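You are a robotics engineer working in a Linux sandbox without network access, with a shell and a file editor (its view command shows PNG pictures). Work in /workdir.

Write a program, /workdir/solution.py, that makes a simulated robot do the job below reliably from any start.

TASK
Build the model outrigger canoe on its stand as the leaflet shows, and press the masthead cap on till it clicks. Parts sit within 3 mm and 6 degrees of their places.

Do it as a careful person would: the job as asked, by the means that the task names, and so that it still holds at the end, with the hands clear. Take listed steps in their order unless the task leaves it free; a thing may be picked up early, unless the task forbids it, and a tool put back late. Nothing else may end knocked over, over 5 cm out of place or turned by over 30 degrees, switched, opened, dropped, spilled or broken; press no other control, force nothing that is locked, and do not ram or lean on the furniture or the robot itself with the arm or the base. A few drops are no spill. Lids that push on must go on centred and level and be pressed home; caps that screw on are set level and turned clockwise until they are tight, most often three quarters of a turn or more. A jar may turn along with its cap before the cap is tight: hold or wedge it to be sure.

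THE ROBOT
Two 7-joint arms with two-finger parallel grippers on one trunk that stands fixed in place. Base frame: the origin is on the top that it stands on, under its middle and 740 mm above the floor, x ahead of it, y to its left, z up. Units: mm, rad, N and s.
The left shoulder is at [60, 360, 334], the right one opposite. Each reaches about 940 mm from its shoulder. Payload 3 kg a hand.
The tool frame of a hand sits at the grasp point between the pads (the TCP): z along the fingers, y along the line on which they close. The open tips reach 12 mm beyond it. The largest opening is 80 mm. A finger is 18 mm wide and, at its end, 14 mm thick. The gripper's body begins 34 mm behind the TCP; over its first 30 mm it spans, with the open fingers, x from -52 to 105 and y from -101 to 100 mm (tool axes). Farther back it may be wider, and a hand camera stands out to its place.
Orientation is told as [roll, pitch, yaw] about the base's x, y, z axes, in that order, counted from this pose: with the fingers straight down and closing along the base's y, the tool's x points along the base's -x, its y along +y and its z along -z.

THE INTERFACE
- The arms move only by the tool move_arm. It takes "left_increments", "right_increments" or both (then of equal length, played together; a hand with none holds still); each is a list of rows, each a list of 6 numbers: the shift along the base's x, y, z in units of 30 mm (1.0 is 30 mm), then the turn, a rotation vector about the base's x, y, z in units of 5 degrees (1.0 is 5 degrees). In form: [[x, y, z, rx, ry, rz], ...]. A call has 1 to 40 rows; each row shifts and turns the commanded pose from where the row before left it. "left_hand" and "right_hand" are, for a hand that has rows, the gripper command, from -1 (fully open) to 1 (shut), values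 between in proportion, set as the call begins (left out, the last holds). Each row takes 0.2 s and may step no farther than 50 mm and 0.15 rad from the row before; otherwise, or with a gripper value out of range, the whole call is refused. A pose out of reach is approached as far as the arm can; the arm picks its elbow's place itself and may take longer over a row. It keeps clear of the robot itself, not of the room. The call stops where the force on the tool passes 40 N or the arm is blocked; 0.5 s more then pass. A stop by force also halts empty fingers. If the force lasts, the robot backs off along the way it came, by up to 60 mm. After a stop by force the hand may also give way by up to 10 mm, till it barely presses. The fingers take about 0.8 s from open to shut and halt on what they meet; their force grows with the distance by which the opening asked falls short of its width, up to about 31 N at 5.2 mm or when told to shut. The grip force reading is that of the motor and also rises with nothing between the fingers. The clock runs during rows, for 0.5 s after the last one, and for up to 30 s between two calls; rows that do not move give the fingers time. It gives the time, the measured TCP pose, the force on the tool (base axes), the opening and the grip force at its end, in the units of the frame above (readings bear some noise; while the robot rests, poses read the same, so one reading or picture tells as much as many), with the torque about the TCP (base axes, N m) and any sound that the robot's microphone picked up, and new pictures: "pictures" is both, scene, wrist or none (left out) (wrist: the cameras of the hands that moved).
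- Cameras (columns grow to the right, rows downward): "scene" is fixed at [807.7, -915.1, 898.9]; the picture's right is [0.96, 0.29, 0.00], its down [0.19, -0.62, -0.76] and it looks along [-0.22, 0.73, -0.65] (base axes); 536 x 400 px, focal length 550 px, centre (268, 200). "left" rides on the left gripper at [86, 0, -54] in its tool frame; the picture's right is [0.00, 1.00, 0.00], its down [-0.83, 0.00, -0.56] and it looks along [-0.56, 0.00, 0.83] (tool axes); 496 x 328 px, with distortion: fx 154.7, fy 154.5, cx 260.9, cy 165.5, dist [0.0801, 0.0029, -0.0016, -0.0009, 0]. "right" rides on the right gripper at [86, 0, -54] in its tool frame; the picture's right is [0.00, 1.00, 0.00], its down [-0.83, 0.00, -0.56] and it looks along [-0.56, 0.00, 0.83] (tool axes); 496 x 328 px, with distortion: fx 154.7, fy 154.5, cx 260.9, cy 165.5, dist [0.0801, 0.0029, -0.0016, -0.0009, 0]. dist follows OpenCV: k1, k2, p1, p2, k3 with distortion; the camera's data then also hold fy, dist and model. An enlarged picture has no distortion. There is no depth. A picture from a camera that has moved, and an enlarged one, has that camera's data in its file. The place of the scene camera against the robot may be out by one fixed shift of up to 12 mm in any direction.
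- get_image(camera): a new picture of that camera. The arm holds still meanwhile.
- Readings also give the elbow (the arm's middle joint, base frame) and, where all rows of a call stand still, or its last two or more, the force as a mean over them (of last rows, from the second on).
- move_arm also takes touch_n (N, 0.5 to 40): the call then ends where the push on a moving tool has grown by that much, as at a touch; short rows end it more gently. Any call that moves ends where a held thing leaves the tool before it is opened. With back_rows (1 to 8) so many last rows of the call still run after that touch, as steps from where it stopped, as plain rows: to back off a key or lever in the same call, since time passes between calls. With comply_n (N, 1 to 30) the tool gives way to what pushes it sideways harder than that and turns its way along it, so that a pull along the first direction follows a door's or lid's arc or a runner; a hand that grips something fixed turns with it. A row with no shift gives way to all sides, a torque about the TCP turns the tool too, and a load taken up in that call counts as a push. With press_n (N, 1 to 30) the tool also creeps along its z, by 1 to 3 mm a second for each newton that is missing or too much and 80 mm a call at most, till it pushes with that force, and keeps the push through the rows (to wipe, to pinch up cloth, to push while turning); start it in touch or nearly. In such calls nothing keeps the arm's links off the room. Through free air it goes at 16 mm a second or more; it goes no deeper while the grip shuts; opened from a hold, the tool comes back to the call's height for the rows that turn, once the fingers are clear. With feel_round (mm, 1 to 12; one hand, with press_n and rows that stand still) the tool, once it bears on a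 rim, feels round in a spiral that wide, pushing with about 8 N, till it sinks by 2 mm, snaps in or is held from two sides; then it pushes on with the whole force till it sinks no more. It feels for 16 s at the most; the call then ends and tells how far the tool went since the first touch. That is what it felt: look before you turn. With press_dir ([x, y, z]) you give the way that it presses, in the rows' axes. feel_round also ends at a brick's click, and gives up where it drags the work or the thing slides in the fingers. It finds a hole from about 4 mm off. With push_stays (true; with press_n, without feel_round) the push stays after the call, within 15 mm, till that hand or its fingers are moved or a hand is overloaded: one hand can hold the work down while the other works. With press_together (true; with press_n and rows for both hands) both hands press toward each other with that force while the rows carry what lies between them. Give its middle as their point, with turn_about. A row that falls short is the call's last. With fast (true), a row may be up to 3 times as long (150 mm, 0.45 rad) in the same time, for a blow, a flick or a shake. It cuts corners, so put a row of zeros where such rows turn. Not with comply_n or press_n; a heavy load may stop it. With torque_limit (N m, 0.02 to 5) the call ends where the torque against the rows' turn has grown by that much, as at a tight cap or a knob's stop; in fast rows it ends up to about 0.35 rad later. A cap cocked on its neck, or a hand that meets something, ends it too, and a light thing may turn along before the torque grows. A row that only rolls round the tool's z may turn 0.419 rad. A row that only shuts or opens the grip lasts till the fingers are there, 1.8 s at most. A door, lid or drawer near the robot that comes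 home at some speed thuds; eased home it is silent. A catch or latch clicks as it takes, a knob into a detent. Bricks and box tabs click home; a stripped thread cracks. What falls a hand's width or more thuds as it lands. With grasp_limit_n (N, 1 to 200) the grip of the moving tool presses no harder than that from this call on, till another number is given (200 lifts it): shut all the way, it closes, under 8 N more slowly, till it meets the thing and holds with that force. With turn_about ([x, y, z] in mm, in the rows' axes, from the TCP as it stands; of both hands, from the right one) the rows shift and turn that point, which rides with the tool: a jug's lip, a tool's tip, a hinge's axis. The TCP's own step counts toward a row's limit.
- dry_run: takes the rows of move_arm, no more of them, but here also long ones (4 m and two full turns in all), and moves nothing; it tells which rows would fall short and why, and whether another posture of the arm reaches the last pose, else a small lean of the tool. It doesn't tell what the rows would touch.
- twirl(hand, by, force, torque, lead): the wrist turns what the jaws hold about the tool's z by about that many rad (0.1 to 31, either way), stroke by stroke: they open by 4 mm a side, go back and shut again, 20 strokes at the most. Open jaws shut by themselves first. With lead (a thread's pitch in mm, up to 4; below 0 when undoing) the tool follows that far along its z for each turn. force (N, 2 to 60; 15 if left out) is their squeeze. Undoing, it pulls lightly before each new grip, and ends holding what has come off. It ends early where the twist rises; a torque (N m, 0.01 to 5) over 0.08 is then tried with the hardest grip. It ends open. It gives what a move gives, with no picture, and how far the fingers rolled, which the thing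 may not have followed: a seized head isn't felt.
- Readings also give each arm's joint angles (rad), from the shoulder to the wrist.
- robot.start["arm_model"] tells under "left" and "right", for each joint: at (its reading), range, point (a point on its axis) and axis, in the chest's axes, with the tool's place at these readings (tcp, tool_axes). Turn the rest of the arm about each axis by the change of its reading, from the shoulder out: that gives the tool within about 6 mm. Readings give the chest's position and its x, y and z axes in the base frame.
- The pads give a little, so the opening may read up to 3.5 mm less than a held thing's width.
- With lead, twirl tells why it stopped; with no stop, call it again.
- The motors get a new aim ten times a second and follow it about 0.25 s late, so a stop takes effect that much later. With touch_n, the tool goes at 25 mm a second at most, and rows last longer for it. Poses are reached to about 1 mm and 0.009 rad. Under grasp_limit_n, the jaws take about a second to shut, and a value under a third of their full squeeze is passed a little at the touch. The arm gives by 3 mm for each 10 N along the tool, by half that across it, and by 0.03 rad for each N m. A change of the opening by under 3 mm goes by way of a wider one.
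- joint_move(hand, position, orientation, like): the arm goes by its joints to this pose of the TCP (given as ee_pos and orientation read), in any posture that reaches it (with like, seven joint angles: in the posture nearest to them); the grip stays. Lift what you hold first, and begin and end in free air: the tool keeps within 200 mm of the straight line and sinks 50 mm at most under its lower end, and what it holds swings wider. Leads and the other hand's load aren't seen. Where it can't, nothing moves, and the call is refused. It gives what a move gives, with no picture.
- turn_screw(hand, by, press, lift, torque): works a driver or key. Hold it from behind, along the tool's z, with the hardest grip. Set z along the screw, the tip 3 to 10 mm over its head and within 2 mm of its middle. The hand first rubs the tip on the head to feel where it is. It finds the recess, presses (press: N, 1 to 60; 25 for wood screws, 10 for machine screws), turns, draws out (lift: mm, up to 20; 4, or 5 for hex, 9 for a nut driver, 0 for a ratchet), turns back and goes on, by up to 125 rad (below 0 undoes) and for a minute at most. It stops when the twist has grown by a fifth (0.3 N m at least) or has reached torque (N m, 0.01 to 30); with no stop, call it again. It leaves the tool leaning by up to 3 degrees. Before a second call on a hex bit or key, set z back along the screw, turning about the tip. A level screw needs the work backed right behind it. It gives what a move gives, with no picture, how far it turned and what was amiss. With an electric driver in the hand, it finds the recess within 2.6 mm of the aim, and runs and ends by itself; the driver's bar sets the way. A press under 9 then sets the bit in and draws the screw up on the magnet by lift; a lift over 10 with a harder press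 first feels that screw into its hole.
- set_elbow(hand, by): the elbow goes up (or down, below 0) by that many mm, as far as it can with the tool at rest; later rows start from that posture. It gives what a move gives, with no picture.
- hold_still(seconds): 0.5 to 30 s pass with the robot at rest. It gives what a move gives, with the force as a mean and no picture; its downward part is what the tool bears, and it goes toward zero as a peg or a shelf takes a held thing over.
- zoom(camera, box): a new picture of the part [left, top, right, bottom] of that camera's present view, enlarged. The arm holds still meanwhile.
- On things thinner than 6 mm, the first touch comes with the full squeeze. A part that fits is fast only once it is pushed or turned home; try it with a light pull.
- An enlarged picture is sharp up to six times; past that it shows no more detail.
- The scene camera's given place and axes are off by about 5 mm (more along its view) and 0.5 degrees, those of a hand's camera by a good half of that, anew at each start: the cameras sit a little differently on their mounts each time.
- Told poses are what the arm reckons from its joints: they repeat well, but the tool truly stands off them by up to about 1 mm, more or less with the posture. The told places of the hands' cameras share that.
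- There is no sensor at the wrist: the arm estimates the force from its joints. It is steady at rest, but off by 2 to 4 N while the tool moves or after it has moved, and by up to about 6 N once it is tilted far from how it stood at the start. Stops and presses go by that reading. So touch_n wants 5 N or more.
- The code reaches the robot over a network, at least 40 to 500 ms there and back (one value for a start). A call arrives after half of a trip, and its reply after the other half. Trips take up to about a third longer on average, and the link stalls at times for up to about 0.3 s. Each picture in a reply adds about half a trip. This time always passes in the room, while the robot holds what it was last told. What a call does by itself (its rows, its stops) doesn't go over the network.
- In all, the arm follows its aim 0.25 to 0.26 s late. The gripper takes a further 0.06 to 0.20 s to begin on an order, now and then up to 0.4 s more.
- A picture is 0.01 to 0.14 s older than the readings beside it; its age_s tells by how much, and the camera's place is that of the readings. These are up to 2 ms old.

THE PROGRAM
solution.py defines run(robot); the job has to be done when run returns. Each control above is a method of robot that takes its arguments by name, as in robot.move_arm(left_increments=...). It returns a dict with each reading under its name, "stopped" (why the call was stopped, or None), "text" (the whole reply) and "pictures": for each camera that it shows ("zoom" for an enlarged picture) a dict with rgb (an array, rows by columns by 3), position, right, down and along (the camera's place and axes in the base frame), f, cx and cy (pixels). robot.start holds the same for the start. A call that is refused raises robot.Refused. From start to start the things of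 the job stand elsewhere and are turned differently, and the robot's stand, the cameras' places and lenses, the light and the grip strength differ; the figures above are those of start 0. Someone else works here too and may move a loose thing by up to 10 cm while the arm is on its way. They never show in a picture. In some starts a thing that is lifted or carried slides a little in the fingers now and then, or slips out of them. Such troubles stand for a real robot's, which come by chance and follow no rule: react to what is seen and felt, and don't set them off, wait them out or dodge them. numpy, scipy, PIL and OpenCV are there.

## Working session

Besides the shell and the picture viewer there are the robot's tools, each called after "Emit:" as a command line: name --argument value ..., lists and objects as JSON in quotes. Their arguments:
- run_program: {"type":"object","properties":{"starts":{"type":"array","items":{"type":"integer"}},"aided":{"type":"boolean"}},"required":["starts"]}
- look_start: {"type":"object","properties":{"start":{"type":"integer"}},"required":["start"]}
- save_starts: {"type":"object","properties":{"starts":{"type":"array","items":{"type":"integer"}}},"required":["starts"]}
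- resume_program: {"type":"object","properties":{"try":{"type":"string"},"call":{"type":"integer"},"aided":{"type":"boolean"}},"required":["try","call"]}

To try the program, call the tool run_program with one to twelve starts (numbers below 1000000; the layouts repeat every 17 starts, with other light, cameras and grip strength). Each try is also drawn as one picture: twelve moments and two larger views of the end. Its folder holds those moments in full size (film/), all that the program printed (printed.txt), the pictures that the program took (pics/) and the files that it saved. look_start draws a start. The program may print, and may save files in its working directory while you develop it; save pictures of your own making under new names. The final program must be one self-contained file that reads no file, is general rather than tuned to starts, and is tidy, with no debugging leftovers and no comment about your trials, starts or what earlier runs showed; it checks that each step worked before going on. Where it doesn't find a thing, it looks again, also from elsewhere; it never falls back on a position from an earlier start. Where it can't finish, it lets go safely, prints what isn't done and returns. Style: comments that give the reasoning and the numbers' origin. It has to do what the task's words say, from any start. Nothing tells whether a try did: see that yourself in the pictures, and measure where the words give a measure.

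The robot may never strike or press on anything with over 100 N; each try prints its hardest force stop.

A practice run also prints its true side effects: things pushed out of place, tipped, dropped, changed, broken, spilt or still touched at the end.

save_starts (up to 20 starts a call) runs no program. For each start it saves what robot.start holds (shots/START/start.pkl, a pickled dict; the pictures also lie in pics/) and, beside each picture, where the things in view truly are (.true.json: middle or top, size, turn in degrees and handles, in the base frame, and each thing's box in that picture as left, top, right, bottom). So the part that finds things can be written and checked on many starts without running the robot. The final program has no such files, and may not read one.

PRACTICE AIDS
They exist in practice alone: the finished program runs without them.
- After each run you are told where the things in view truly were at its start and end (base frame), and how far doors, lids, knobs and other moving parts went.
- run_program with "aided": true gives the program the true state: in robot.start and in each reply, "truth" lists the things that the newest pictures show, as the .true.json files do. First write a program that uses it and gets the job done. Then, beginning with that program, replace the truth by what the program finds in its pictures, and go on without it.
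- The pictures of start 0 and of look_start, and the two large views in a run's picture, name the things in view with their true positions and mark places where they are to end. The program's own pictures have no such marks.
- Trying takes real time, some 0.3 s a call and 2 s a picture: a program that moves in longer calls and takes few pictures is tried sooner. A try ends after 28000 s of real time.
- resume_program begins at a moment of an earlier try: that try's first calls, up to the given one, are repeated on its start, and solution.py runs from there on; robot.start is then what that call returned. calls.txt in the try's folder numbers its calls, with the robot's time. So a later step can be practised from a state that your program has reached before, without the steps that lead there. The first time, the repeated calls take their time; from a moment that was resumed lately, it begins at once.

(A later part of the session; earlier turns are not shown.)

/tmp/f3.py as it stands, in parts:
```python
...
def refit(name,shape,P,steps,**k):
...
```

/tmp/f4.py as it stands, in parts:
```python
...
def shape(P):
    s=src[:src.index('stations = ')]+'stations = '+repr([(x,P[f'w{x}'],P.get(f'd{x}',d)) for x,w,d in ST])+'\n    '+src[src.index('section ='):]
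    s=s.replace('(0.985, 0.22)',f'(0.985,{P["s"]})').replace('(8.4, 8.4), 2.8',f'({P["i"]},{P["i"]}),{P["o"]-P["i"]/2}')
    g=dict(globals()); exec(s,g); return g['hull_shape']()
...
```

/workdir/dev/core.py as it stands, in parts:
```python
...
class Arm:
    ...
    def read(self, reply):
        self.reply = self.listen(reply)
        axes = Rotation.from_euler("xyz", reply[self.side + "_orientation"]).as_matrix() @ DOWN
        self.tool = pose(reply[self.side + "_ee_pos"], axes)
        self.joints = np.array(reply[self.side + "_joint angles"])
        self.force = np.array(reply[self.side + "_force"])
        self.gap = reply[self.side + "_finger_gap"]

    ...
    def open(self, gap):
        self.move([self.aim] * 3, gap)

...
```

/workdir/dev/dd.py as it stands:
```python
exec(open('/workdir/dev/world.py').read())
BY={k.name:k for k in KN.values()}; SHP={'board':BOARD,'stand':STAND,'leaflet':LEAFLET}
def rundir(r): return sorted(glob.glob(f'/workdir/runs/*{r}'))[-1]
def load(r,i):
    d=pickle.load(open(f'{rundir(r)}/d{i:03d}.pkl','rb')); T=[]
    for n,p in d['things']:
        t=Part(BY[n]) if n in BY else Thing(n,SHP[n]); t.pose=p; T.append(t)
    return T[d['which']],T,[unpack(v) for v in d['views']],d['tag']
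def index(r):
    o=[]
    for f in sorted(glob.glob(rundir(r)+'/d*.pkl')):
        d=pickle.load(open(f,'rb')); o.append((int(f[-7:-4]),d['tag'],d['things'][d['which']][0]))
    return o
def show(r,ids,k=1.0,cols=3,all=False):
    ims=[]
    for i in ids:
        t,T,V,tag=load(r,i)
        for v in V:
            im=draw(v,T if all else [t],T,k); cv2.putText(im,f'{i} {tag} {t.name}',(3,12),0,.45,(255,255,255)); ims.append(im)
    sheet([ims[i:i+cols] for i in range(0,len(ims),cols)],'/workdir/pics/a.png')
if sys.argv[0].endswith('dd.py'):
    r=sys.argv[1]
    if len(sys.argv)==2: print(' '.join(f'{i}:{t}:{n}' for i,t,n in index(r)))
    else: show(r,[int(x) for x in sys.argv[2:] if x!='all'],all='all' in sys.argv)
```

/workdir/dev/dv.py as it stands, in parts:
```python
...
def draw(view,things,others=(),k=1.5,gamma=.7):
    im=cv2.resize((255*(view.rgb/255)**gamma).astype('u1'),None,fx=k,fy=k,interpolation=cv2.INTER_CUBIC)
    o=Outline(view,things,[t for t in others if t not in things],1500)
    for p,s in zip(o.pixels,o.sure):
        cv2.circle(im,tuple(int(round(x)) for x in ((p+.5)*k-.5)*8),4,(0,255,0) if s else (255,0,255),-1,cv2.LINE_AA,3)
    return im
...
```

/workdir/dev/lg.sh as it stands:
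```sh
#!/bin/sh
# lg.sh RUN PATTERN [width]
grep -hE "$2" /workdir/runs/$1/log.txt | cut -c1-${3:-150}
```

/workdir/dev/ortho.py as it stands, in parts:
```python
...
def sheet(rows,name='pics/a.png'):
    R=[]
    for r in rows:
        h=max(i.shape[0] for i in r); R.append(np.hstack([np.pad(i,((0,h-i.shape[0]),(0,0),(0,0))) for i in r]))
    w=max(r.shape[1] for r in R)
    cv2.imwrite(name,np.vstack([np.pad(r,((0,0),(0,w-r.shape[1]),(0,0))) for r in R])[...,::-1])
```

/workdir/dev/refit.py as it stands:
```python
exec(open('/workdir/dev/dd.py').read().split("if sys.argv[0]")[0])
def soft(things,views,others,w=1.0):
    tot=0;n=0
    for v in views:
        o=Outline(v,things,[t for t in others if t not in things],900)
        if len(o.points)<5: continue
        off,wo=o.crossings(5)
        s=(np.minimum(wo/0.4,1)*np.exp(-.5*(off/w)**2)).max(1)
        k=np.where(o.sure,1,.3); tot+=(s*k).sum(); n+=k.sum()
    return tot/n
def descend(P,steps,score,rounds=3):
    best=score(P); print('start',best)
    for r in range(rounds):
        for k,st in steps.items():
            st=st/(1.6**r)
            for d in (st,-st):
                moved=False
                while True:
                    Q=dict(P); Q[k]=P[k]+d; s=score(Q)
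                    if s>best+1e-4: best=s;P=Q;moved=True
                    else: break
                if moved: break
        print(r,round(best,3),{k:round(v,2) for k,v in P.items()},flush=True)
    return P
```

Emit:
run_program --starts '[20,21,23,24,25,29,30,31]'

```text
start 20: the program ran to its end; ended at 1252 s after 675 calls; force stops 0; side effects: none; picture: runs/017_start20/film.png
truly, at the start (base frame, mm): canoe hull middle [435.0, -47.0, 42.0], turned 90.0 degrees; outrigger float middle [620.0, 235.0, 41.0], turned 180.0 degrees; cross boom middle [625.0, -245.0, 24.0], turned 180.0 degrees; outrigger float middle [620.0, 290.0, 41.0], turned 180.0 degrees; cross boom middle [625.0, -295.0, 24.0], turned 180.0 degrees; mast block middle [457.0, -359.0, 18.0], turned -117.0 degrees; stern seat middle [546.0, -197.0, 17.0], turned -145.0 degrees; canoe rudder middle [425.0, -265.0, 51.0], turned 90.0 degrees; canoe tiller middle [685.0, -149.0, 26.0], turned 90.0 degrees; canoe mast middle [625.0, 342.0, 93.0], turned 90.0 degrees; lateen sail middle [437.0, 255.0, 112.0], turned 90.0 degrees; masthead cap middle [686.0, 416.0, 7.0], turned 39.0 degrees; model stand middle [610.0, 10.0, 33.0], turned 90.0 degrees; canoe work board middle [555.0, 10.0, 66.0], turned 90.0 degrees; canoe leaflet middle [261.0, 24.0, 133.0], turned 88.0 degrees
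truly, at the end (base frame, mm): canoe hull middle [611.0, 13.0, 54.0], turned 90.0 degrees; outrigger float middle [691.0, 10.0, 53.0], turned -90.0 degrees; cross boom middle [610.0, 70.0, 73.0], turned -180.0 degrees; outrigger float middle [530.0, 10.0, 53.0], turned -90.0 degrees; cross boom middle [610.0, -50.0, 73.0], turned 180.0 degrees; mast block middle [611.0, 18.0, 77.0], turned -90.0 degrees; stern seat middle [610.0, -89.0, 73.0], turned -90.0 degrees; canoe rudder middle [610.0, -158.0, 71.0], turned 89.0 degrees; canoe tiller middle [611.0, -124.0, 94.0], turned 89.0 degrees; canoe mast middle [608.0, 14.0, 149.0], turned 89.0 degrees; lateen sail middle [603.0, 11.0, 202.0], turned 91.0 degrees; masthead cap middle [605.0, 10.0, 228.0], turned -5.0 degrees
The canoe is built and its cap has clicked.

start 21: the program ran to its end; ended at 1481 s after 743 calls; force stops 0; side effects: none; picture: runs/017_start21/film.png
truly, at the start (base frame, mm): canoe hull middle [349.0, -147.0, 42.0], turned -87.0 degrees; outrigger float middle [570.0, 135.0, 41.0], turned 180.0 degrees; cross boom middle [575.0, -345.0, 24.0], turned 180.0 degrees; outrigger float middle [570.0, 190.0, 41.0], turned 180.0 degrees; cross boom middle [575.0, -395.0, 24.0], turned 180.0 degrees; mast block middle [526.0, -469.0, 16.0], turned -145.0 degrees; stern seat middle [552.0, -291.0, 17.0], turned -55.0 degrees; canoe rudder middle [375.0, -365.0, 51.0], turned 90.0 degrees; canoe tiller middle [635.0, -249.0, 26.0], turned 90.0 degrees; canoe mast middle [575.0, 242.0, 93.0], turned 90.0 degrees; lateen sail middle [387.0, 155.0, 112.0], turned 90.0 degrees; masthead cap middle [434.0, -56.0, 21.0], turned 72.0 degrees; model stand middle [560.0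, -90.0, 33.0], turned 90.0 degrees; canoe work board middle [505.0, -90.0, 66.0], turned 90.0 degrees
truly, at the end (base frame, mm): canoe hull middle [560.0, -86.0, 54.0], turned 90.0 degrees; outrigger float middle [640.0, -89.0, 53.0], turned -90.0 degrees; cross boom middle [560.0, -149.0, 73.0], turned -180.0 degrees; outrigger float middle [480.0, -89.0, 53.0], turned 90.0 degrees; cross boom middle [560.0, -29.0, 73.0], turned -180.0 degrees; mast block middle [561.0, -81.0, 77.0], turned -90.0 degrees; stern seat middle [561.0, -188.0, 73.0], turned -90.0 degrees; canoe rudder middle [561.0, -257.0, 70.0], turned 91.0 degrees; canoe tiller middle [542.0, -330.0, 18.0], turned -114.0 degrees; canoe mast middle [575.0, 242.0, 93.0], turned 90.0 degrees; lateen sail middle [387.0, 156.0, 112.0], turned 90.0 degrees; masthead cap middle [434.0, -56.0, 21.0], turned 72.0 degrees
the hand has no room to grip the hull
the rudder does not sit squarely between the pads
the tiller does not sit as it should
the tiller does not sit squarely between the pads
the hand has no room to grip the tiller
the hand has no room to grip the tiller
the hand has no room to grip the tiller
the hand has no room to grip the tiller
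the hand has no room to grip the tiller
the hand has no room to grip the tiller
Not done, or not seen to be right: tiller, mast, sail, cap

start 23: the program ran to its end; ended at 695 s after 413 calls; force stops 0; side effects: none; picture: runs/017_start23/film.png
truly, at the start (base frame, mm): canoe hull middle [435.0, -147.0, 42.0], turned 90.0 degrees; outrigger float middle [620.0, 135.0, 41.0], turned 180.0 degrees; cross boom middle [625.0, -345.0, 24.0], turned 180.0 degrees; outrigger float middle [620.0, 190.0, 41.0], turned 180.0 degrees; cross boom middle [625.0, -395.0, 24.0], turned 180.0 degrees; mast block middle [398.0, -461.0, 18.0], turned -119.0 degrees; stern seat middle [336.0, -347.0, 5.0], turned 13.0 degrees; canoe rudder middle [425.0, -365.0, 51.0], turned 90.0 degrees; canoe tiller middle [685.0, -249.0, 26.0], turned 90.0 degrees; canoe mast middle [625.0, 242.0, 93.0], turned 90.0 degrees; lateen sail middle [437.0, 155.0, 112.0], turned 90.0 degrees; masthead cap middle [491.0, 108.0, 21.0], turned 123.0 degrees; model stand middle [610.0, -90.0, 33.0], turned 90.0 degrees; canoe work board middle [555.0, -90.0, 66.0], turned 90.0 degrees; canoe leaflet middle [249.0, -85.0, 133.0], turned 93.0 degrees
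truly, at the end (base frame, mm): canoe hull middle [610.0, -87.0, 54.0], turned 90.0 degrees; outrigger float middle [690.0, -90.0, 53.0], turned -91.0 degrees; cross boom middle [609.0, -150.0, 73.0], turned -180.0 degrees; outrigger float middle [529.0, -90.0, 53.0], turned -90.0 degrees; cross boom middle [610.0, -31.0, 73.0], turned 180.0 degrees; mast block middle [398.0, -461.0, 18.0], turned -118.0 degrees; stern seat middle [336.0, -347.0, 5.0], turned 13.0 degrees; canoe rudder middle [425.0, -365.0, 51.0], turned 90.0 degrees; canoe tiller middle [685.0, -249.0, 26.0], turned 90.0 degrees; canoe mast middle [625.0, 242.0, 93.0], turned 90.0 degrees; lateen sail middle [437.0, 155.0, 112.0], turned 90.0 degrees; masthead cap middle [491.0, 108.0, 21.0], turned 123.0 degrees
the hand has no room to grip the seat
the hand has no room to grip the seat
the hand has no room to grip the seat
the hand has no room to grip the seat
the hand has no room to grip the seat
the hand has no room to grip the seat
the hand has no room to grip the seat
the hand has no room to grip the seat
Not done, or not seen to be right: seat, mast block, rudder, tiller, mast, sail, cap

start 24: the program ran to its end; ended at 1829 s after 970 calls; force stops 0; side effects: none; picture: runs/017_start24/film.png
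truly, at the start (base frame, mm): canoe hull middle [385.0, -47.0, 42.0], turned 90.0 degrees; outrigger float middle [570.0, 235.0, 41.0], turned 180.0 degrees; cross boom middle [575.0, -245.0, 24.0], turned 180.0 degrees; outrigger float middle [488.0, 355.0, 41.0], turned -108.0 degrees; cross boom middle [575.0, -295.0, 24.0], turned 180.0 degrees; mast block middle [615.0, -362.0, 17.0], turned -19.0 degrees; stern seat middle [364.0, -405.0, 5.0], turned 130.0 degrees; canoe rudder middle [375.0, -265.0, 51.0], turned 90.0 degrees; canoe tiller middle [635.0, -149.0, 26.0], turned 90.0 degrees; canoe mast middle [575.0, 342.0, 93.0], turned 90.0 degrees; lateen sail middle [387.0, 255.0, 112.0], turned 90.0 degrees; masthead cap middle [684.0, -48.0, 9.0], turned -129.0 degrees; model stand middle [560.0, 10.0, 33.0], turned 90.0 degrees; canoe work board middle [505.0, 10.0, 66.0], turned 90.0 degrees; canoe leaflet middle [212.0, -45.0, 133.0], turned 87.0 degrees
truly, at the end (base frame, mm): canoe hull middle [560.0, 14.0, 54.0], turned 90.0 degrees; outrigger float middle [640.0, 11.0, 53.0], turned -90.0 degrees; cross boom middle [561.0, 71.0, 73.0], turned 180.0 degrees; outrigger float middle [480.0, 11.0, 53.0], turned -90.0 degrees; cross boom middle [560.0, -49.0, 73.0], turned 180.0 degrees; mast block middle [560.0, 19.0, 77.0], turned 90.0 degrees; stern seat middle [560.0, -88.0, 73.0], turned 90.0 degrees; canoe rudder middle [560.0, -157.0, 71.0], turned 90.0 degrees; canoe tiller middle [560.0, -124.0, 94.0], turned 90.0 degrees; canoe mast middle [557.0, 16.0, 149.0], turned 89.0 degrees; lateen sail middle [552.0, 13.0, 202.0], turned 91.0 degrees; masthead cap middle [554.0, 12.0, 228.0], turned -129.0 degrees
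the tiller does not sit as it should
the sail does not go into its place
The canoe is built and its cap has clicked.

start 25: the program ran to its end; ended at 634 s after 405 calls; force stops 0; side effects: none; picture: runs/017_start25/film.png
truly, at the start (base frame, mm): canoe hull middle [385.0, -47.0, 42.0], turned 90.0 degrees; outrigger float middle [520.0, 423.0, 29.0], turned 26.0 degrees; cross boom middle [575.0, -245.0, 24.0], turned 180.0 degrees; outrigger float middle [570.0, 290.0, 41.0], turned 180.0 degrees; cross boom middle [575.0, -295.0, 24.0], turned 180.0 degrees; mast block middle [508.0, -363.0, 15.0], turned 0.0 degrees; stern seat middle [273.0, -267.0, 5.0], turned -49.0 degrees; canoe rudder middle [375.0, -265.0, 51.0], turned 90.0 degrees; canoe tiller middle [635.0, -149.0, 26.0], turned 90.0 degrees; canoe mast middle [575.0, 342.0, 93.0], turned 90.0 degrees; lateen sail middle [387.0, 255.0, 112.0], turned 90.0 degrees; masthead cap middle [435.0, 270.0, 21.0], turned -96.0 degrees; model stand middle [560.0, 10.0, 33.0], turned 90.0 degrees; canoe work board middle [505.0, 10.0, 66.0], turned 90.0 degrees
truly, at the end (base frame, mm): canoe hull middle [560.0, 13.0, 54.0], turned 90.0 degrees; outrigger float middle [480.0, 10.0, 53.0], turned 90.0 degrees; cross boom middle [560.0, 70.0, 73.0], turned 180.0 degrees; outrigger float middle [640.0, 10.0, 53.0], turned -90.0 degrees; cross boom middle [560.0, -50.0, 73.0], turned 180.0 degrees; mast block middle [508.0, -363.0, 15.0], turned 0.0 degrees; stern seat middle [273.0, -267.0, 5.0], turned -49.0 degrees; canoe rudder middle [375.0, -265.0, 51.0], turned 90.0 degrees; canoe tiller middle [635.0, -150.0, 26.0], turned 90.0 degrees; canoe mast middle [575.0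, 342.0, 93.0], turned 90.0 degrees; lateen sail middle [387.0, 255.0, 112.0], turned 90.0 degrees; masthead cap middle [435.0, 270.0, 21.0], turned -96.0 degrees
the hand has no room to grip the seat
the hand has no room to grip the seat
the hand has no room to grip the seat
the hand has no room to grip the seat
the hand has no room to grip the seat
the hand has no room to grip the seat
the hand has no room to grip the seat
the hand has no room to grip the seat
Not done, or not seen to be right: seat, mast block, rudder, tiller, mast, sail, cap

start 29: the program ran to its end; ended at 1067 s after 742 calls; force stops 0; side effects: none; picture: runs/017_start29/film.png
truly, at the start (base frame, mm): canoe hull middle [435.0, -47.0, 42.0], turned 90.0 degrees; outrigger float middle [620.0, 235.0, 41.0], turned 180.0 degrees; cross boom middle [625.0, -245.0, 24.0], turned 180.0 degrees; outrigger float middle [682.0, 417.0, 30.0], turned 104.0 degrees; cross boom middle [625.0, -295.0, 24.0], turned 180.0 degrees; mast block middle [581.0, -191.0, 21.0], turned -48.0 degrees; stern seat middle [322.0, -286.0, 5.0], turned -57.0 degrees; canoe rudder middle [425.0, -265.0, 51.0], turned 90.0 degrees; canoe tiller middle [685.0, -149.0, 26.0], turned 90.0 degrees; canoe mast middle [625.0, 342.0, 93.0], turned 90.0 degrees; lateen sail middle [437.0, 255.0, 112.0], turned 90.0 degrees; masthead cap middle [595.0, 397.0, 9.0], turned 153.0 degrees; model stand middle [610.0, 10.0, 33.0], turned 90.0 degrees; canoe work board middle [555.0, 10.0, 66.0], turned 90.0 degrees
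truly, at the end (base frame, mm): canoe hull middle [610.0, 13.0, 54.0], turned 90.0 degrees; outrigger float middle [691.0, 10.0, 53.0], turned -90.0 degrees; cross boom middle [610.0, 70.0, 73.0], turned -180.0 degrees; outrigger float middle [531.0, 10.0, 53.0], turned -90.0 degrees; cross boom middle [611.0, -50.0, 73.0], turned -180.0 degrees; mast block middle [610.0, 18.0, 77.0], turned -89.0 degrees; stern seat middle [611.0, -89.0, 73.0], turned 90.0 degrees; canoe rudder middle [611.0, -158.0, 71.0], turned 91.0 degrees; canoe tiller middle [610.0, -125.0, 94.0], turned 91.0 degrees; canoe mast middle [607.0, 15.0, 149.0], turned 89.0 degrees; lateen sail middle [602.0, 12.0, 202.0], turned 93.0 degrees; masthead cap middle [604.0, 11.0, 228.0], turned 107.0 degrees
the hand has no room to grip the seat
The canoe is built and its cap has clicked.

start 30: the program ran to its end; ended at 1508 s after 980 calls; force stops 1, the hardest at 40 N; side effects: none; picture: runs/017_start30/film.png
truly, at the start (base frame, mm): canoe hull middle [435.0, -47.0, 42.0], turned 90.0 degrees; outrigger float middle [620.0, 235.0, 41.0], turned 180.0 degrees; cross boom middle [625.0, -245.0, 24.0], turned 180.0 degrees; outrigger float middle [519.0, 398.0, 30.0], turned 61.0 degrees; cross boom middle [625.0, -295.0, 24.0], turned 180.0 degrees; mast block middle [416.0, -328.0, 21.0], turned 39.0 degrees; stern seat middle [567.0, -185.0, 17.0], turned -174.0 degrees; canoe rudder middle [425.0, -265.0, 51.0], turned 90.0 degrees; canoe tiller middle [685.0, -149.0, 26.0], turned 90.0 degrees; canoe mast middle [625.0, 342.0, 93.0], turned 90.0 degrees; lateen sail middle [437.0, 255.0, 112.0], turned 90.0 degrees; masthead cap middle [633.0, 383.0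, 8.0], turned -176.0 degrees; model stand middle [610.0, 10.0, 33.0], turned 90.0 degrees; canoe work board middle [555.0, 10.0, 66.0], turned 90.0 degrees; canoe leaflet middle [255.0, -18.0, 133.0], turned 95.0 degrees
truly, at the end (base frame, mm): canoe hull middle [610.0, 12.0, 54.0], turned 90.0 degrees; outrigger float middle [690.0, 10.0, 53.0], turned -91.0 degrees; cross boom middle [609.0, -51.0, 73.0], turned -180.0 degrees; outrigger float middle [530.0, 10.0, 53.0], turned -90.0 degrees; cross boom middle [610.0, 70.0, 73.0], turned -180.0 degrees; mast block middle [610.0, 17.0, 77.0], turned 90.0 degrees; stern seat middle [610.0, -90.0, 73.0], turned -90.0 degrees; canoe rudder middle [609.0, -159.0, 71.0], turned 90.0 degrees; canoe tiller middle [609.0, -125.0, 94.0], turned 90.0 degrees; canoe mast middle [607.0, 14.0, 149.0], turned 92.0 degrees; lateen sail middle [602.0, 12.0, 202.0], turned 90.0 degrees; masthead cap middle [604.0, 10.0, 228.0], turned -5.0 degrees
truly, parts that move: yellow box inner wall turns from 90 (shut) to 0 (open) degrees: 0 at the start, 0 to 0 on the way, 0 at the end
the sail does not go into its place
the cap does not sit squarely between the pads
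the cap does not sit squarely between the pads
the cap does not sit squarely between the pads
The canoe is built and its cap has clicked.

start 31: the program ran to its end; ended at 1223 s after 776 calls; force stops 0; side effects: none; picture: runs/017_start31/film.png
truly, at the start (base frame, mm): canoe hull middle [406.0, -197.0, 42.0], turned 86.0 degrees; outrigger float middle [620.0, 85.0, 41.0], turned 180.0 degrees; cross boom middle [625.0, -395.0, 24.0], turned 180.0 degrees; outrigger float middle [562.0, 219.0, 41.0], turned 79.0 degrees; cross boom middle [625.0, -445.0, 24.0], turned 180.0 degrees; mast block middle [600.0, -531.0, 9.0], turned -157.0 degrees; stern seat middle [682.0, -510.0, 12.0], turned -9.0 degrees; canoe rudder middle [425.0, -415.0, 51.0], turned 90.0 degrees; canoe tiller middle [685.0, -299.0, 26.0], turned 90.0 degrees; canoe mast middle [625.0, 192.0, 93.0], turned 90.0 degrees; lateen sail middle [437.0, 105.0, 112.0], turned 90.0 degrees; masthead cap middle [485.0, 9.0, 21.0], turned -71.0 degrees; model stand middle [610.0, -140.0, 33.0], turned 90.0 degrees; canoe work board middle [555.0, -140.0, 66.0], turned 90.0 degrees; canoe leaflet middle [255.0, -95.0, 133.0], turned 89.0 degrees
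truly, at the end (base frame, mm): canoe hull middle [610.0, -137.0, 54.0], turned 90.0 degrees; outrigger float middle [690.0, -140.0, 53.0], turned -90.0 degrees; cross boom middle [610.0, -200.0, 73.0], turned 180.0 degrees; outrigger float middle [530.0, -140.0, 53.0], turned 90.0 degrees; cross boom middle [611.0, -80.0, 73.0], turned -180.0 degrees; mast block middle [610.0, -132.0, 77.0], turned -90.0 degrees; stern seat middle [610.0, -239.0, 73.0], turned 89.0 degrees; canoe rudder middle [610.0, -308.0, 71.0], turned 90.0 degrees; canoe tiller middle [611.0, -275.0, 94.0], turned 90.0 degrees; canoe mast middle [608.0, -135.0, 149.0], turned 91.0 degrees; lateen sail middle [603.0, -138.0, 202.0], turned 90.0 degrees; masthead cap middle [606.0, -139.0, 228.0], turned -68.0 degrees
no grip on the seat suited its place, so it was laid down anew
there is no way to carry the sail
The canoe is built and its cap has clicked.
```

```bash
cd /workdir; for s in 20 21 23 24 25 29 30 31; do echo $s $(dev/lg.sh 017_start$s '^END|^leaflet' 110); done; sed -n '/===== rudder/,$p' runs/017_start21/log.txt | grep -vE 'guess|eased|^model|   #.*(hand|ready)' | cut -c1-140 | head -64
```

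```text
20 leaflet (217.4 -8.64 132.5) (-0.00 0.00 11.7) 0.39 END [] [snap] cpu 70 rss 382
21 leaflet (218.0 -121.5 132.5) (-0.00 -0.00 -174.1) 0.51 END [tiller mast sail cap] [] cpu 123 rss 391
23 leaflet (242.4 -116.6 132.5) (-0.00 0.00 6.20) 0.65 END [seat mast block rudder tiller mast sail cap] [] cpu 63 rss 363
24 leaflet (214.3 -14.2 132.5) (0.00 -0.00 177.7) 0.83 END [] [snap] cpu 83 rss 383
25 leaflet (210.6 -33.4 132.5) (-0.01 -0.00 -176.4) 0.81 END [seat mast block rudder tiller mast sail cap] [] cpu 67 rss 364
29 leaflet (245.2 -11.8 132.5) (-0.00 -0.00 3.67) 0.62 END [] [snap] cpu 80 rss 379
30 leaflet (253.1 -12.6 132.5) (-0.00 -0.01 3.87) 0.46 END [] [snap] cpu 78 rss 386
31 leaflet (263.4 -123.6 132.5) (-0.01 -0.00 5.12) 0.53 END [] [snap] cpu 79 rss 387
===== rudder 790.30 cpu 40 rss 361
inspect rudder 0.94 (375.5 -364.8 49.9) (-0.01 0.00 1.00) (-0.40 -0.23 89.9)
   # 58 inspect
plan right rudder cost 1.30 grip (-9.65 0.00 17.3) 12.00 28.00 28.00 [-90.05 (0.41 22.4 -0.00)] [-90.38 (0.05 22.5 0.00)] high 130.13 tries 
ready 0.90 120 (0.24 -0.32 0.63 0.28 0.22 -0.02)
gripped 11.80 12.00 (0.20 0.38 0.11 0.11 0.22 -0.30) (0.50 -1.20 0.80)
in hand 1 0.77 34 (-0.32 0.28 -0.12 0.02 0.45 0.22) 11.80
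in hand 1 0.85 34 (-0.07 0.02 0.07 0.05 0.08 0.06) 11.50
seated hull 0.90 345 (0.06 -0.01 0.10 0.00 0.01 -0.01)
   # 62 mate
in hand 1 0.73 17 (-0.03 0.00 -0.20 -0.08 -0.59 -0.04) 11.50
down (0.36 -0.28 -1.15) (-0.80 -0.50 5.70)
in hand 1 0.44 4 (0.12 -0.01 -0.16 0.01 -0.24 -0.02) 11.50
   # 64 askew
TROUBLE the rudder does not sit squarely between the pads
   ! 889.60 stopped in row 7 (right hand): the force on the tool changed by as much as was asked; the commanded pose now l None
===== rudder 896.40 cpu 43 rss 377
inspect rudder 0.96 (375.0 -365.2 50.0) (-0.00 -0.01 1.00) (0.30 -0.36 89.9)
   # 65 inspect
plan right rudder cost 1.28 grip (-8.50 0.00 17.1) 12.00 28.00 28.00 [89.92 (-0.04 -30.4 -0.00)] [89.63 (-0.08 -30.0 0.00)] high 130.58 trie
ready 0.93 157 (0.22 0.05 -0.05 0.03 0.14 -0.18)
gripped 11.80 12.00 (-0.03 -0.71 0.21 0.06 -0.03 -0.05) (0.80 -2.10 -0.10)
in hand 1 0.85 132 (-0.11 0.22 -0.08 0.18 0.31 -0.09) 11.80
in hand 1 0.86 128 (-0.14 0.09 0.02 -0.04 -0.12 0.01) 11.80
seated hull 0.89 533 (-0.45 -0.14 0.06 0.01 -0.02 -0.06)
   # 69 mate
in hand 1 0.88 132 (0.13 0.00 0.01 -0.02 0.11 0.03) 11.80
   ! 966.10 stopped in row 12 (right hand): the force on the tool changed by as much as was asked; the commanded pose now  None
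down (-0.19 -0.00 -0.50) (0.30 -0.10 1.90)
in hand 1 0.86 124 (-0.01 0.02 0.02 0.02 -0.28 0.06) 11.80
proud (-0.49 -0.45) [0.51 0.42]
inspect rudder 0.93 (560.1 -258.5 69.1) (-0.00 -0.06 1.00) (2.69 -2.99 89.7)
   # 72 inspect
seated hull 0.96 412 (0.07 0.03 -0.02 0.00 -0.00 0.00)
sits rudder 0.46 3.59 (-0.20 -0.06 -0.41 -0.13 -3.59 0.09)
seated rudder 0.79 90 (0.37 0.11 -0.15 -0.14 -0.62 -0.14)
===== tiller 986.70 cpu 46 rss 377
inspect tiller 0.93 (635.7 -249.9 23.9) (-0.00 -0.01 1.00) (0.19 -0.36 90.1)
   # 73 inspect
plan right tiller cost 2.01 grip (-8.65 0.00 16.8) 13.00 29.00 29.00 [90.07 (-0.11 -22.9 -0.00)] [89.58 (-0.19 -23.1 -0.00)] high 134.64 tri
ready 0.86 162 (0.78 0.53 0.73 -0.24 0.03 -0.17)
gripped 12.60 13.00 (-0.36 -0.47 0.24 0.47 0.03 0.15) (0.10 -1.10 1.50)
in hand 1 0.58 73 (-0.28 0.03 -0.08 -0.03 1.79 -0.03) 12.60
in hand 4 0.65 71 (-5.86 -0.02 4.98 0.08 2.52 0.21) 12.60
in hand 9 0.66 70 (-6.21 -0.00 5.27 0.02 2.46 0.04) 12.60
in hand 1 0.54 43 (-0.03 -0.05 0.02 0.07 -0.03 0.04) 12.60
seated rudder 0.88 108 (-0.79 -0.05 -0.19 0.04 -1.06 0.26)
   # 77 mate
in hand 1 0.58 48 (0.38 -0.09 0.44 0.05 -0.56 -0.05) 12.60
   ! 1052.00 stopped in row 8 (right hand): the force on the tool changed by as much as was asked; the commanded pose now l None
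down (0.13 0.01 14.5) (0.80 -0.80 0.50)
in hand 1 0.65 71 (-0.54 -0.04 -0.22 0.07 0.10 0.06) 12.60
proud (15.0 15.0) [14.98 0.22]
seated rudder 0.87 104 (-0.35 -0.02 -0.03 -0.01 -0.32 0.35)
   # 80 mate
in hand 1 0.55 44 (-0.02 -0.04 0.05 0.07 -0.04 0.01) 12.60
   ! 1082.10 stopped in row 8 (right hand): the force on the tool changed by as much as was asked; the commanded pose now l None
down (0.15 0.05 14.8) (0.50 0.80 0.50)
felt (1.75 2.45 13.6) (-1.20 0.10 6.40)
in hand 1 0.73 74 (-0.14 0.01 0.30 -0.05 -0.75 -0.04) 12.60
proud (13.5 13.7) [13.89 1.11]
seated rudder 0.85 112 (0.19 -0.05 0.07 0.12 0.15 0.72)
   # 83 mate
in hand 1 0.56 48 (0.07 -0.01 0.00 0.02 -0.06 -0.11) 12.60
```

```bash
cd /workdir; ls runs/017_start25/pics | head -30 | tr '\n' ' '; cat > /tmp/a.py <<'E'
exec(open('/workdir/dev/refit.py').read())
rows=[]
for s in (20,25):
    P=sorted(glob.glob(f'/workdir/runs/017_start{s}/pics/*zoom*.png'))
    rows.append([cv2.imread(p)[...,::-1] for p in P[:2]]+[cv2.resize(cv2.imread(sorted(glob.glob(f'/workdir/runs/017_start{s}/film/*.png'))[-1])[...,::-1],cv2.imread(P[0]).shape[1::-1])])
row=[]
for i in (75,76,64):
    t,T,V,tag=load('017_start21',i); row.append(draw(V[0],[t],T,1.0))
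sheet(rows+[row],'/workdir/pics/a.png')
E
python3 /tmp/a.py
```

```text
000_left.json 000_left.png 000_right.json 000_right.png 000_scene.json 000_scene.png 009_zoom.json 009_zoom.png 012_zoom.json 012_zoom.png 017_zoom.json 017_zoom.png 021_zoom.json 021_zoom.png 024_zoom.json 024_zoom.png 028_zoom.json 028_zoom.png 036_zoom.json 036_zoom.png 040_zoom.json 040_zoom.png 043_zoom.json 043_zoom.png 047_zoom.json 047_zoom.png 052_zoom.json 052_zoom.png 053_zoom.json 053_zoom.png 
```

View /workdir/pics/a.png

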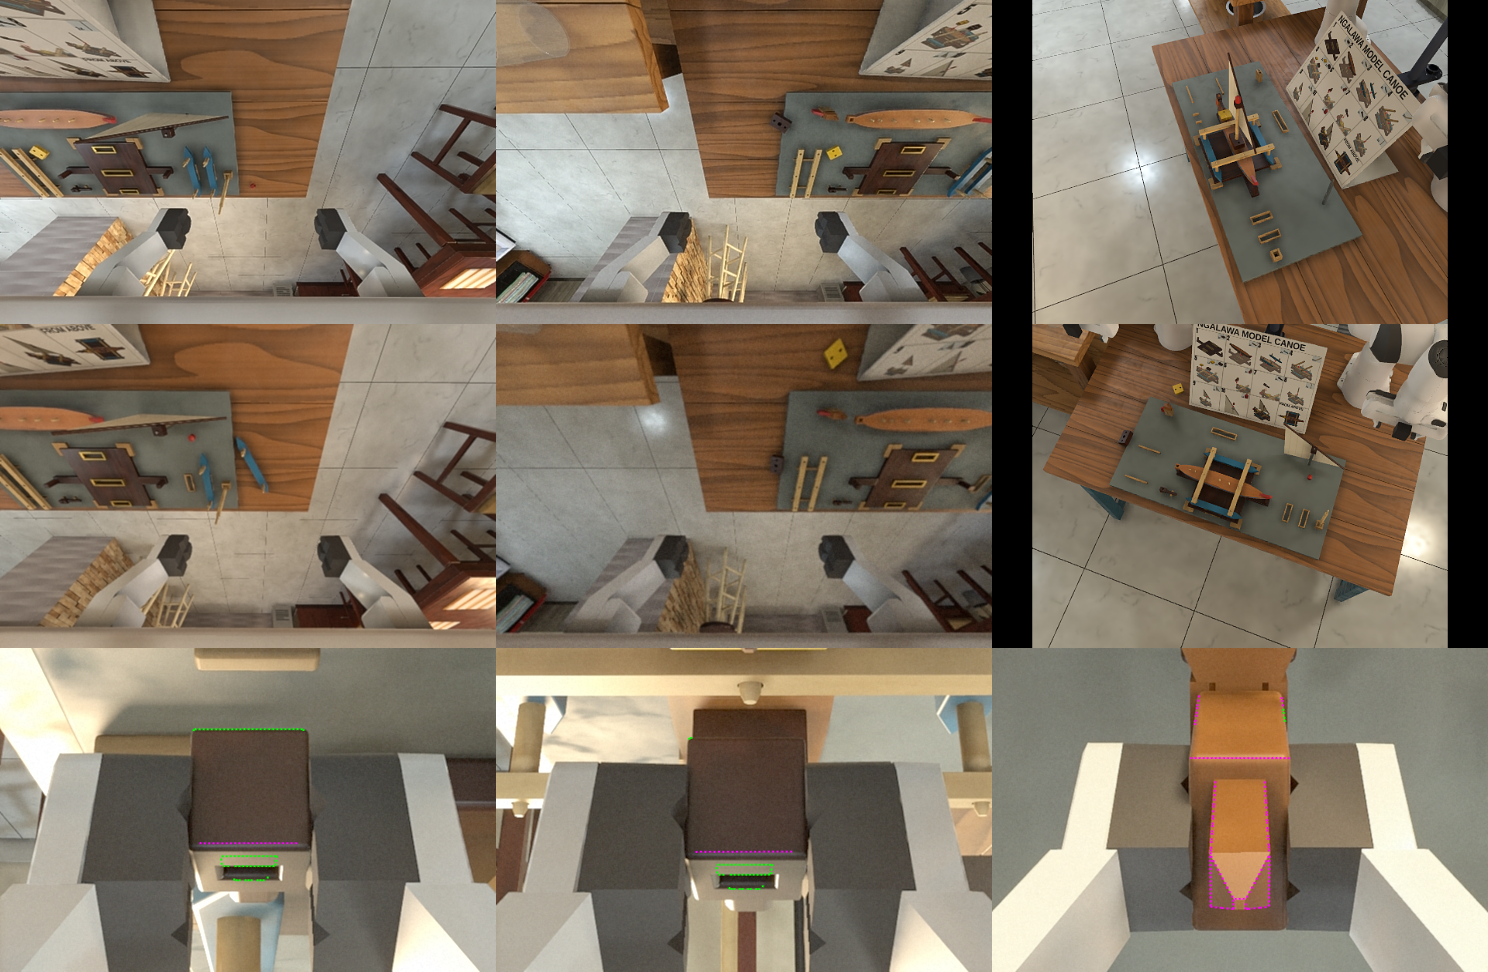

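```bash
cd /workdir && for s in 20 24 29 30 31; do echo "-- $s"; sed -n '/===== sail/,/===== cap/p' runs/017_start$s/log.txt | grep -E '^plan|^down|^felt|TROU|^sits|^seated mast [0-9]|mate' | cut -c1-120 | sed 's/seated mast/sm/' | awk '/^sm/{printf "%s %s %s|",$1,$2,$3; next} /mate/{printf "#%s ",$2; next} {print}' | head -22; done; sed -n '/===== cap/,$p' runs/017_start30/log.txt | grep -E '^plan|^in hand|TROU|askew|!|^down' | cut -c1-130 | head -24
```

```text
-- 20
plan left sail cost 1.40 grip (0.00 -5.78 10.9) 17.50 33.50 33.50 [-179.88 (-3.93 -12.2 -0.00)] [-179.64 (-0.29 -15.1 0.
sm 0.94 212|#85 down (0.33 0.13 -0.93) (-0.60 -0.10 3.60)
sm 0.91 50|sits sail 1.72 1.71 (0.11 0.67 -1.58 -2.37 -4.98 0.31)
-- 24
plan left sail cost 1.39 grip (0.00 -5.78 10.9) 17.50 33.50 33.50 [179.99 (-3.99 -12.0 -0.00)] [-179.84 (-0.10 -15.0 0.0
sm 0.92 210|#109 down (0.06 0.02 25.8) (-1.10 -0.70 2.60)
sm 0.94 213|#112 down (0.59 -0.41 25.8) (-0.40 0.30 1.30)
felt (0.39 -0.31 25.3) (-0.10 -2.00 9.10)
sm 0.94 210|#115 down (0.08 -0.21 25.9) (-1.10 -0.90 3.60)
felt (-0.42 0.19 25.6) (-0.90 -0.50 8.10)
sm 0.93 218|#118 down (-0.00 0.19 25.9) (-0.50 -0.20 3.20)
felt (-1.10 -0.01 25.5) (-0.50 -1.10 7.70)
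TROUBLE the sail does not go into its place
plan left sail cost 1.40 grip (0.00 -5.78 10.9) 17.50 33.50 33.50 [180.00 (-4.32 -12.1 0.00)] [-179.82 (-0.24 -15.5 0.00
sm 0.95 214|#125 down (0.35 0.02 -0.67) (-0.80 -0.70 1.80)
sm 0.90 47|sits sail 0.64 1.31 (0.23 0.40 -0.44 -2.40 -4.58 0.22)
-- 29
plan left sail cost 1.40 grip (0.00 -5.78 10.9) 17.50 33.50 33.50 [-179.80 (-4.18 -12.4 0.00)] [-179.65 (0.08 -15.0 0.00
sm 0.96 217|#95 down (0.88 -0.15 -0.56) (-2.10 0.50 3.30)
sm 0.91 50|sits sail 0.64 1.07 (0.29 0.39 -0.42 -2.20 -4.35 0.18)
-- 30
plan left sail cost 1.40 grip (0.00 -5.78 10.9) 17.50 33.50 33.50 [179.84 (-4.32 -12.2 0.00)] [179.72 (0.05 -15.0 -0.00)
sm 0.88 214|#88 down (0.96 0.19 25.9) (-0.30 -1.40 -0.10)
sm 0.91 211|#91 down (0.68 -1.00 25.9) (0.10 -0.70 1.10)
felt (-0.02 0.10 25.7) (0.60 -0.60 4.10)
sm 0.90 207|#94 down (-0.14 0.06 26.1) (-0.10 -1.20 2.10)
felt (-0.44 0.56 25.6) (0.40 -0.50 6.90)
sm 0.93 212|#97 down (1.19 -0.04 26.0) (0.80 -0.40 -0.90)
felt (0.09 0.86 25.7) (-0.10 -0.30 6.10)
TROUBLE the sail does not go into its place
plan left sail cost 1.40 grip (0.00 -5.78 10.9) 17.50 33.50 33.50 [-179.90 (-4.31 -12.2 -0.00)] [179.72 (0.02 -15.2 -0.0
sm 0.89 209|#104 down (0.81 0.60 26.0) (-0.90 -0.70 -0.60)
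sm 0.93 216|#107 down (0.18 0.52 26.1) (0.70 -0.30 1.50)
felt (-1.22 1.12 25.5) (-0.10 0.40 7.30)
sm 0.88 212|#110 down (1.13 -0.26 -0.99) (-0.90 -0.20 5.40)
sm 0.89 50|sits sail 0.63 1.47 (0.44 0.44 0.08 -2.23 -4.76 0.06)
-- 31
plan left sail cost 1.34 grip (0.00 -5.78 10.9) 17.50 33.50 33.50 [-179.88 (-4.14 -12.3 0.00)] [-179.75 (0.13 -14.9 -0.0
TROUBLE there is no way to carry the sail
plan left sail cost 1.35 grip (0.00 -5.78 10.9) 17.50 33.50 33.50 [-179.90 (-4.39 -12.5 0.00)] [-179.75 (0.13 -14.9 -0.0
sm 0.92 223|#96 down (0.39 -0.15 -0.60) (1.30 1.50 5.60)
sm 0.74 31|sits sail 0.62 1.32 (0.51 0.08 0.35 -2.83 -4.41 0.36)
plan left cap cost 2.50 grip (7.47 0.00 12.9) 15.00 31.00 31.00 [-86.93 (0.00 -6.45 0.00)] [44.83 (0.23 79.3 -0.00)] high 256.42 t
in hand 1 0.38 28 (-1.38 0.01 -1.76 -0.00 -1.38 -0.00) 14.40
   # 116 askew
TROUBLE the cap does not sit squarely between the pads
plan left cap cost 2.49 grip (-7.47 0.00 12.9) 15.00 31.00 31.00 [-87.86 (-0.00 -4.92 -0.00)] [59.11 (-0.95 79.3 -0.00)] high 256.
in hand 1 0.35 28 (-1.29 0.05 -1.65 -0.01 -1.27 -0.01) 14.10
   # 119 askew
TROUBLE the cap does not sit squarely between the pads
   ! 1332.00 stopped in row 1 (left hand): the force on the tool passed its limit at 40 N (the readings are from after the  None
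plan left cap cost 2.49 grip (7.47 0.00 12.9) 15.00 31.00 31.00 [-89.19 (0.00 -4.02 0.00)] [59.11 (-0.95 79.3 0.00)] high 256.36 t
in hand 1 0.40 28 (-0.92 -0.07 -1.19 0.02 -0.92 0.01) 14.10
   # 122 askew
TROUBLE the cap does not sit squarely between the pads
plan left cap cost 2.49 grip (7.47 0.00 12.9) 15.00 31.00 31.00 [-89.77 (-0.00 -4.71 -0.00)] [59.11 (-0.95 79.3 0.00)] high 256.35
in hand 1 0.35 28 (-0.94 0.01 -1.20 -0.00 -0.90 -0.00) 14.10
in hand 9 0.73 28 (0.25 -0.00 -0.45 0.00 -1.52 0.01) 14.10
in hand 1 0.81 28 (-0.01 0.00 -0.03 -0.00 -0.07 0.00) 14.10
in hand 1 0.84 28 (0.01 -0.00 -0.01 -0.00 -0.04 0.00) 14.10
down (-0.02 -0.09 1.45) (-3.00 1.10 6.20)
   ! 1450.80  snap
```

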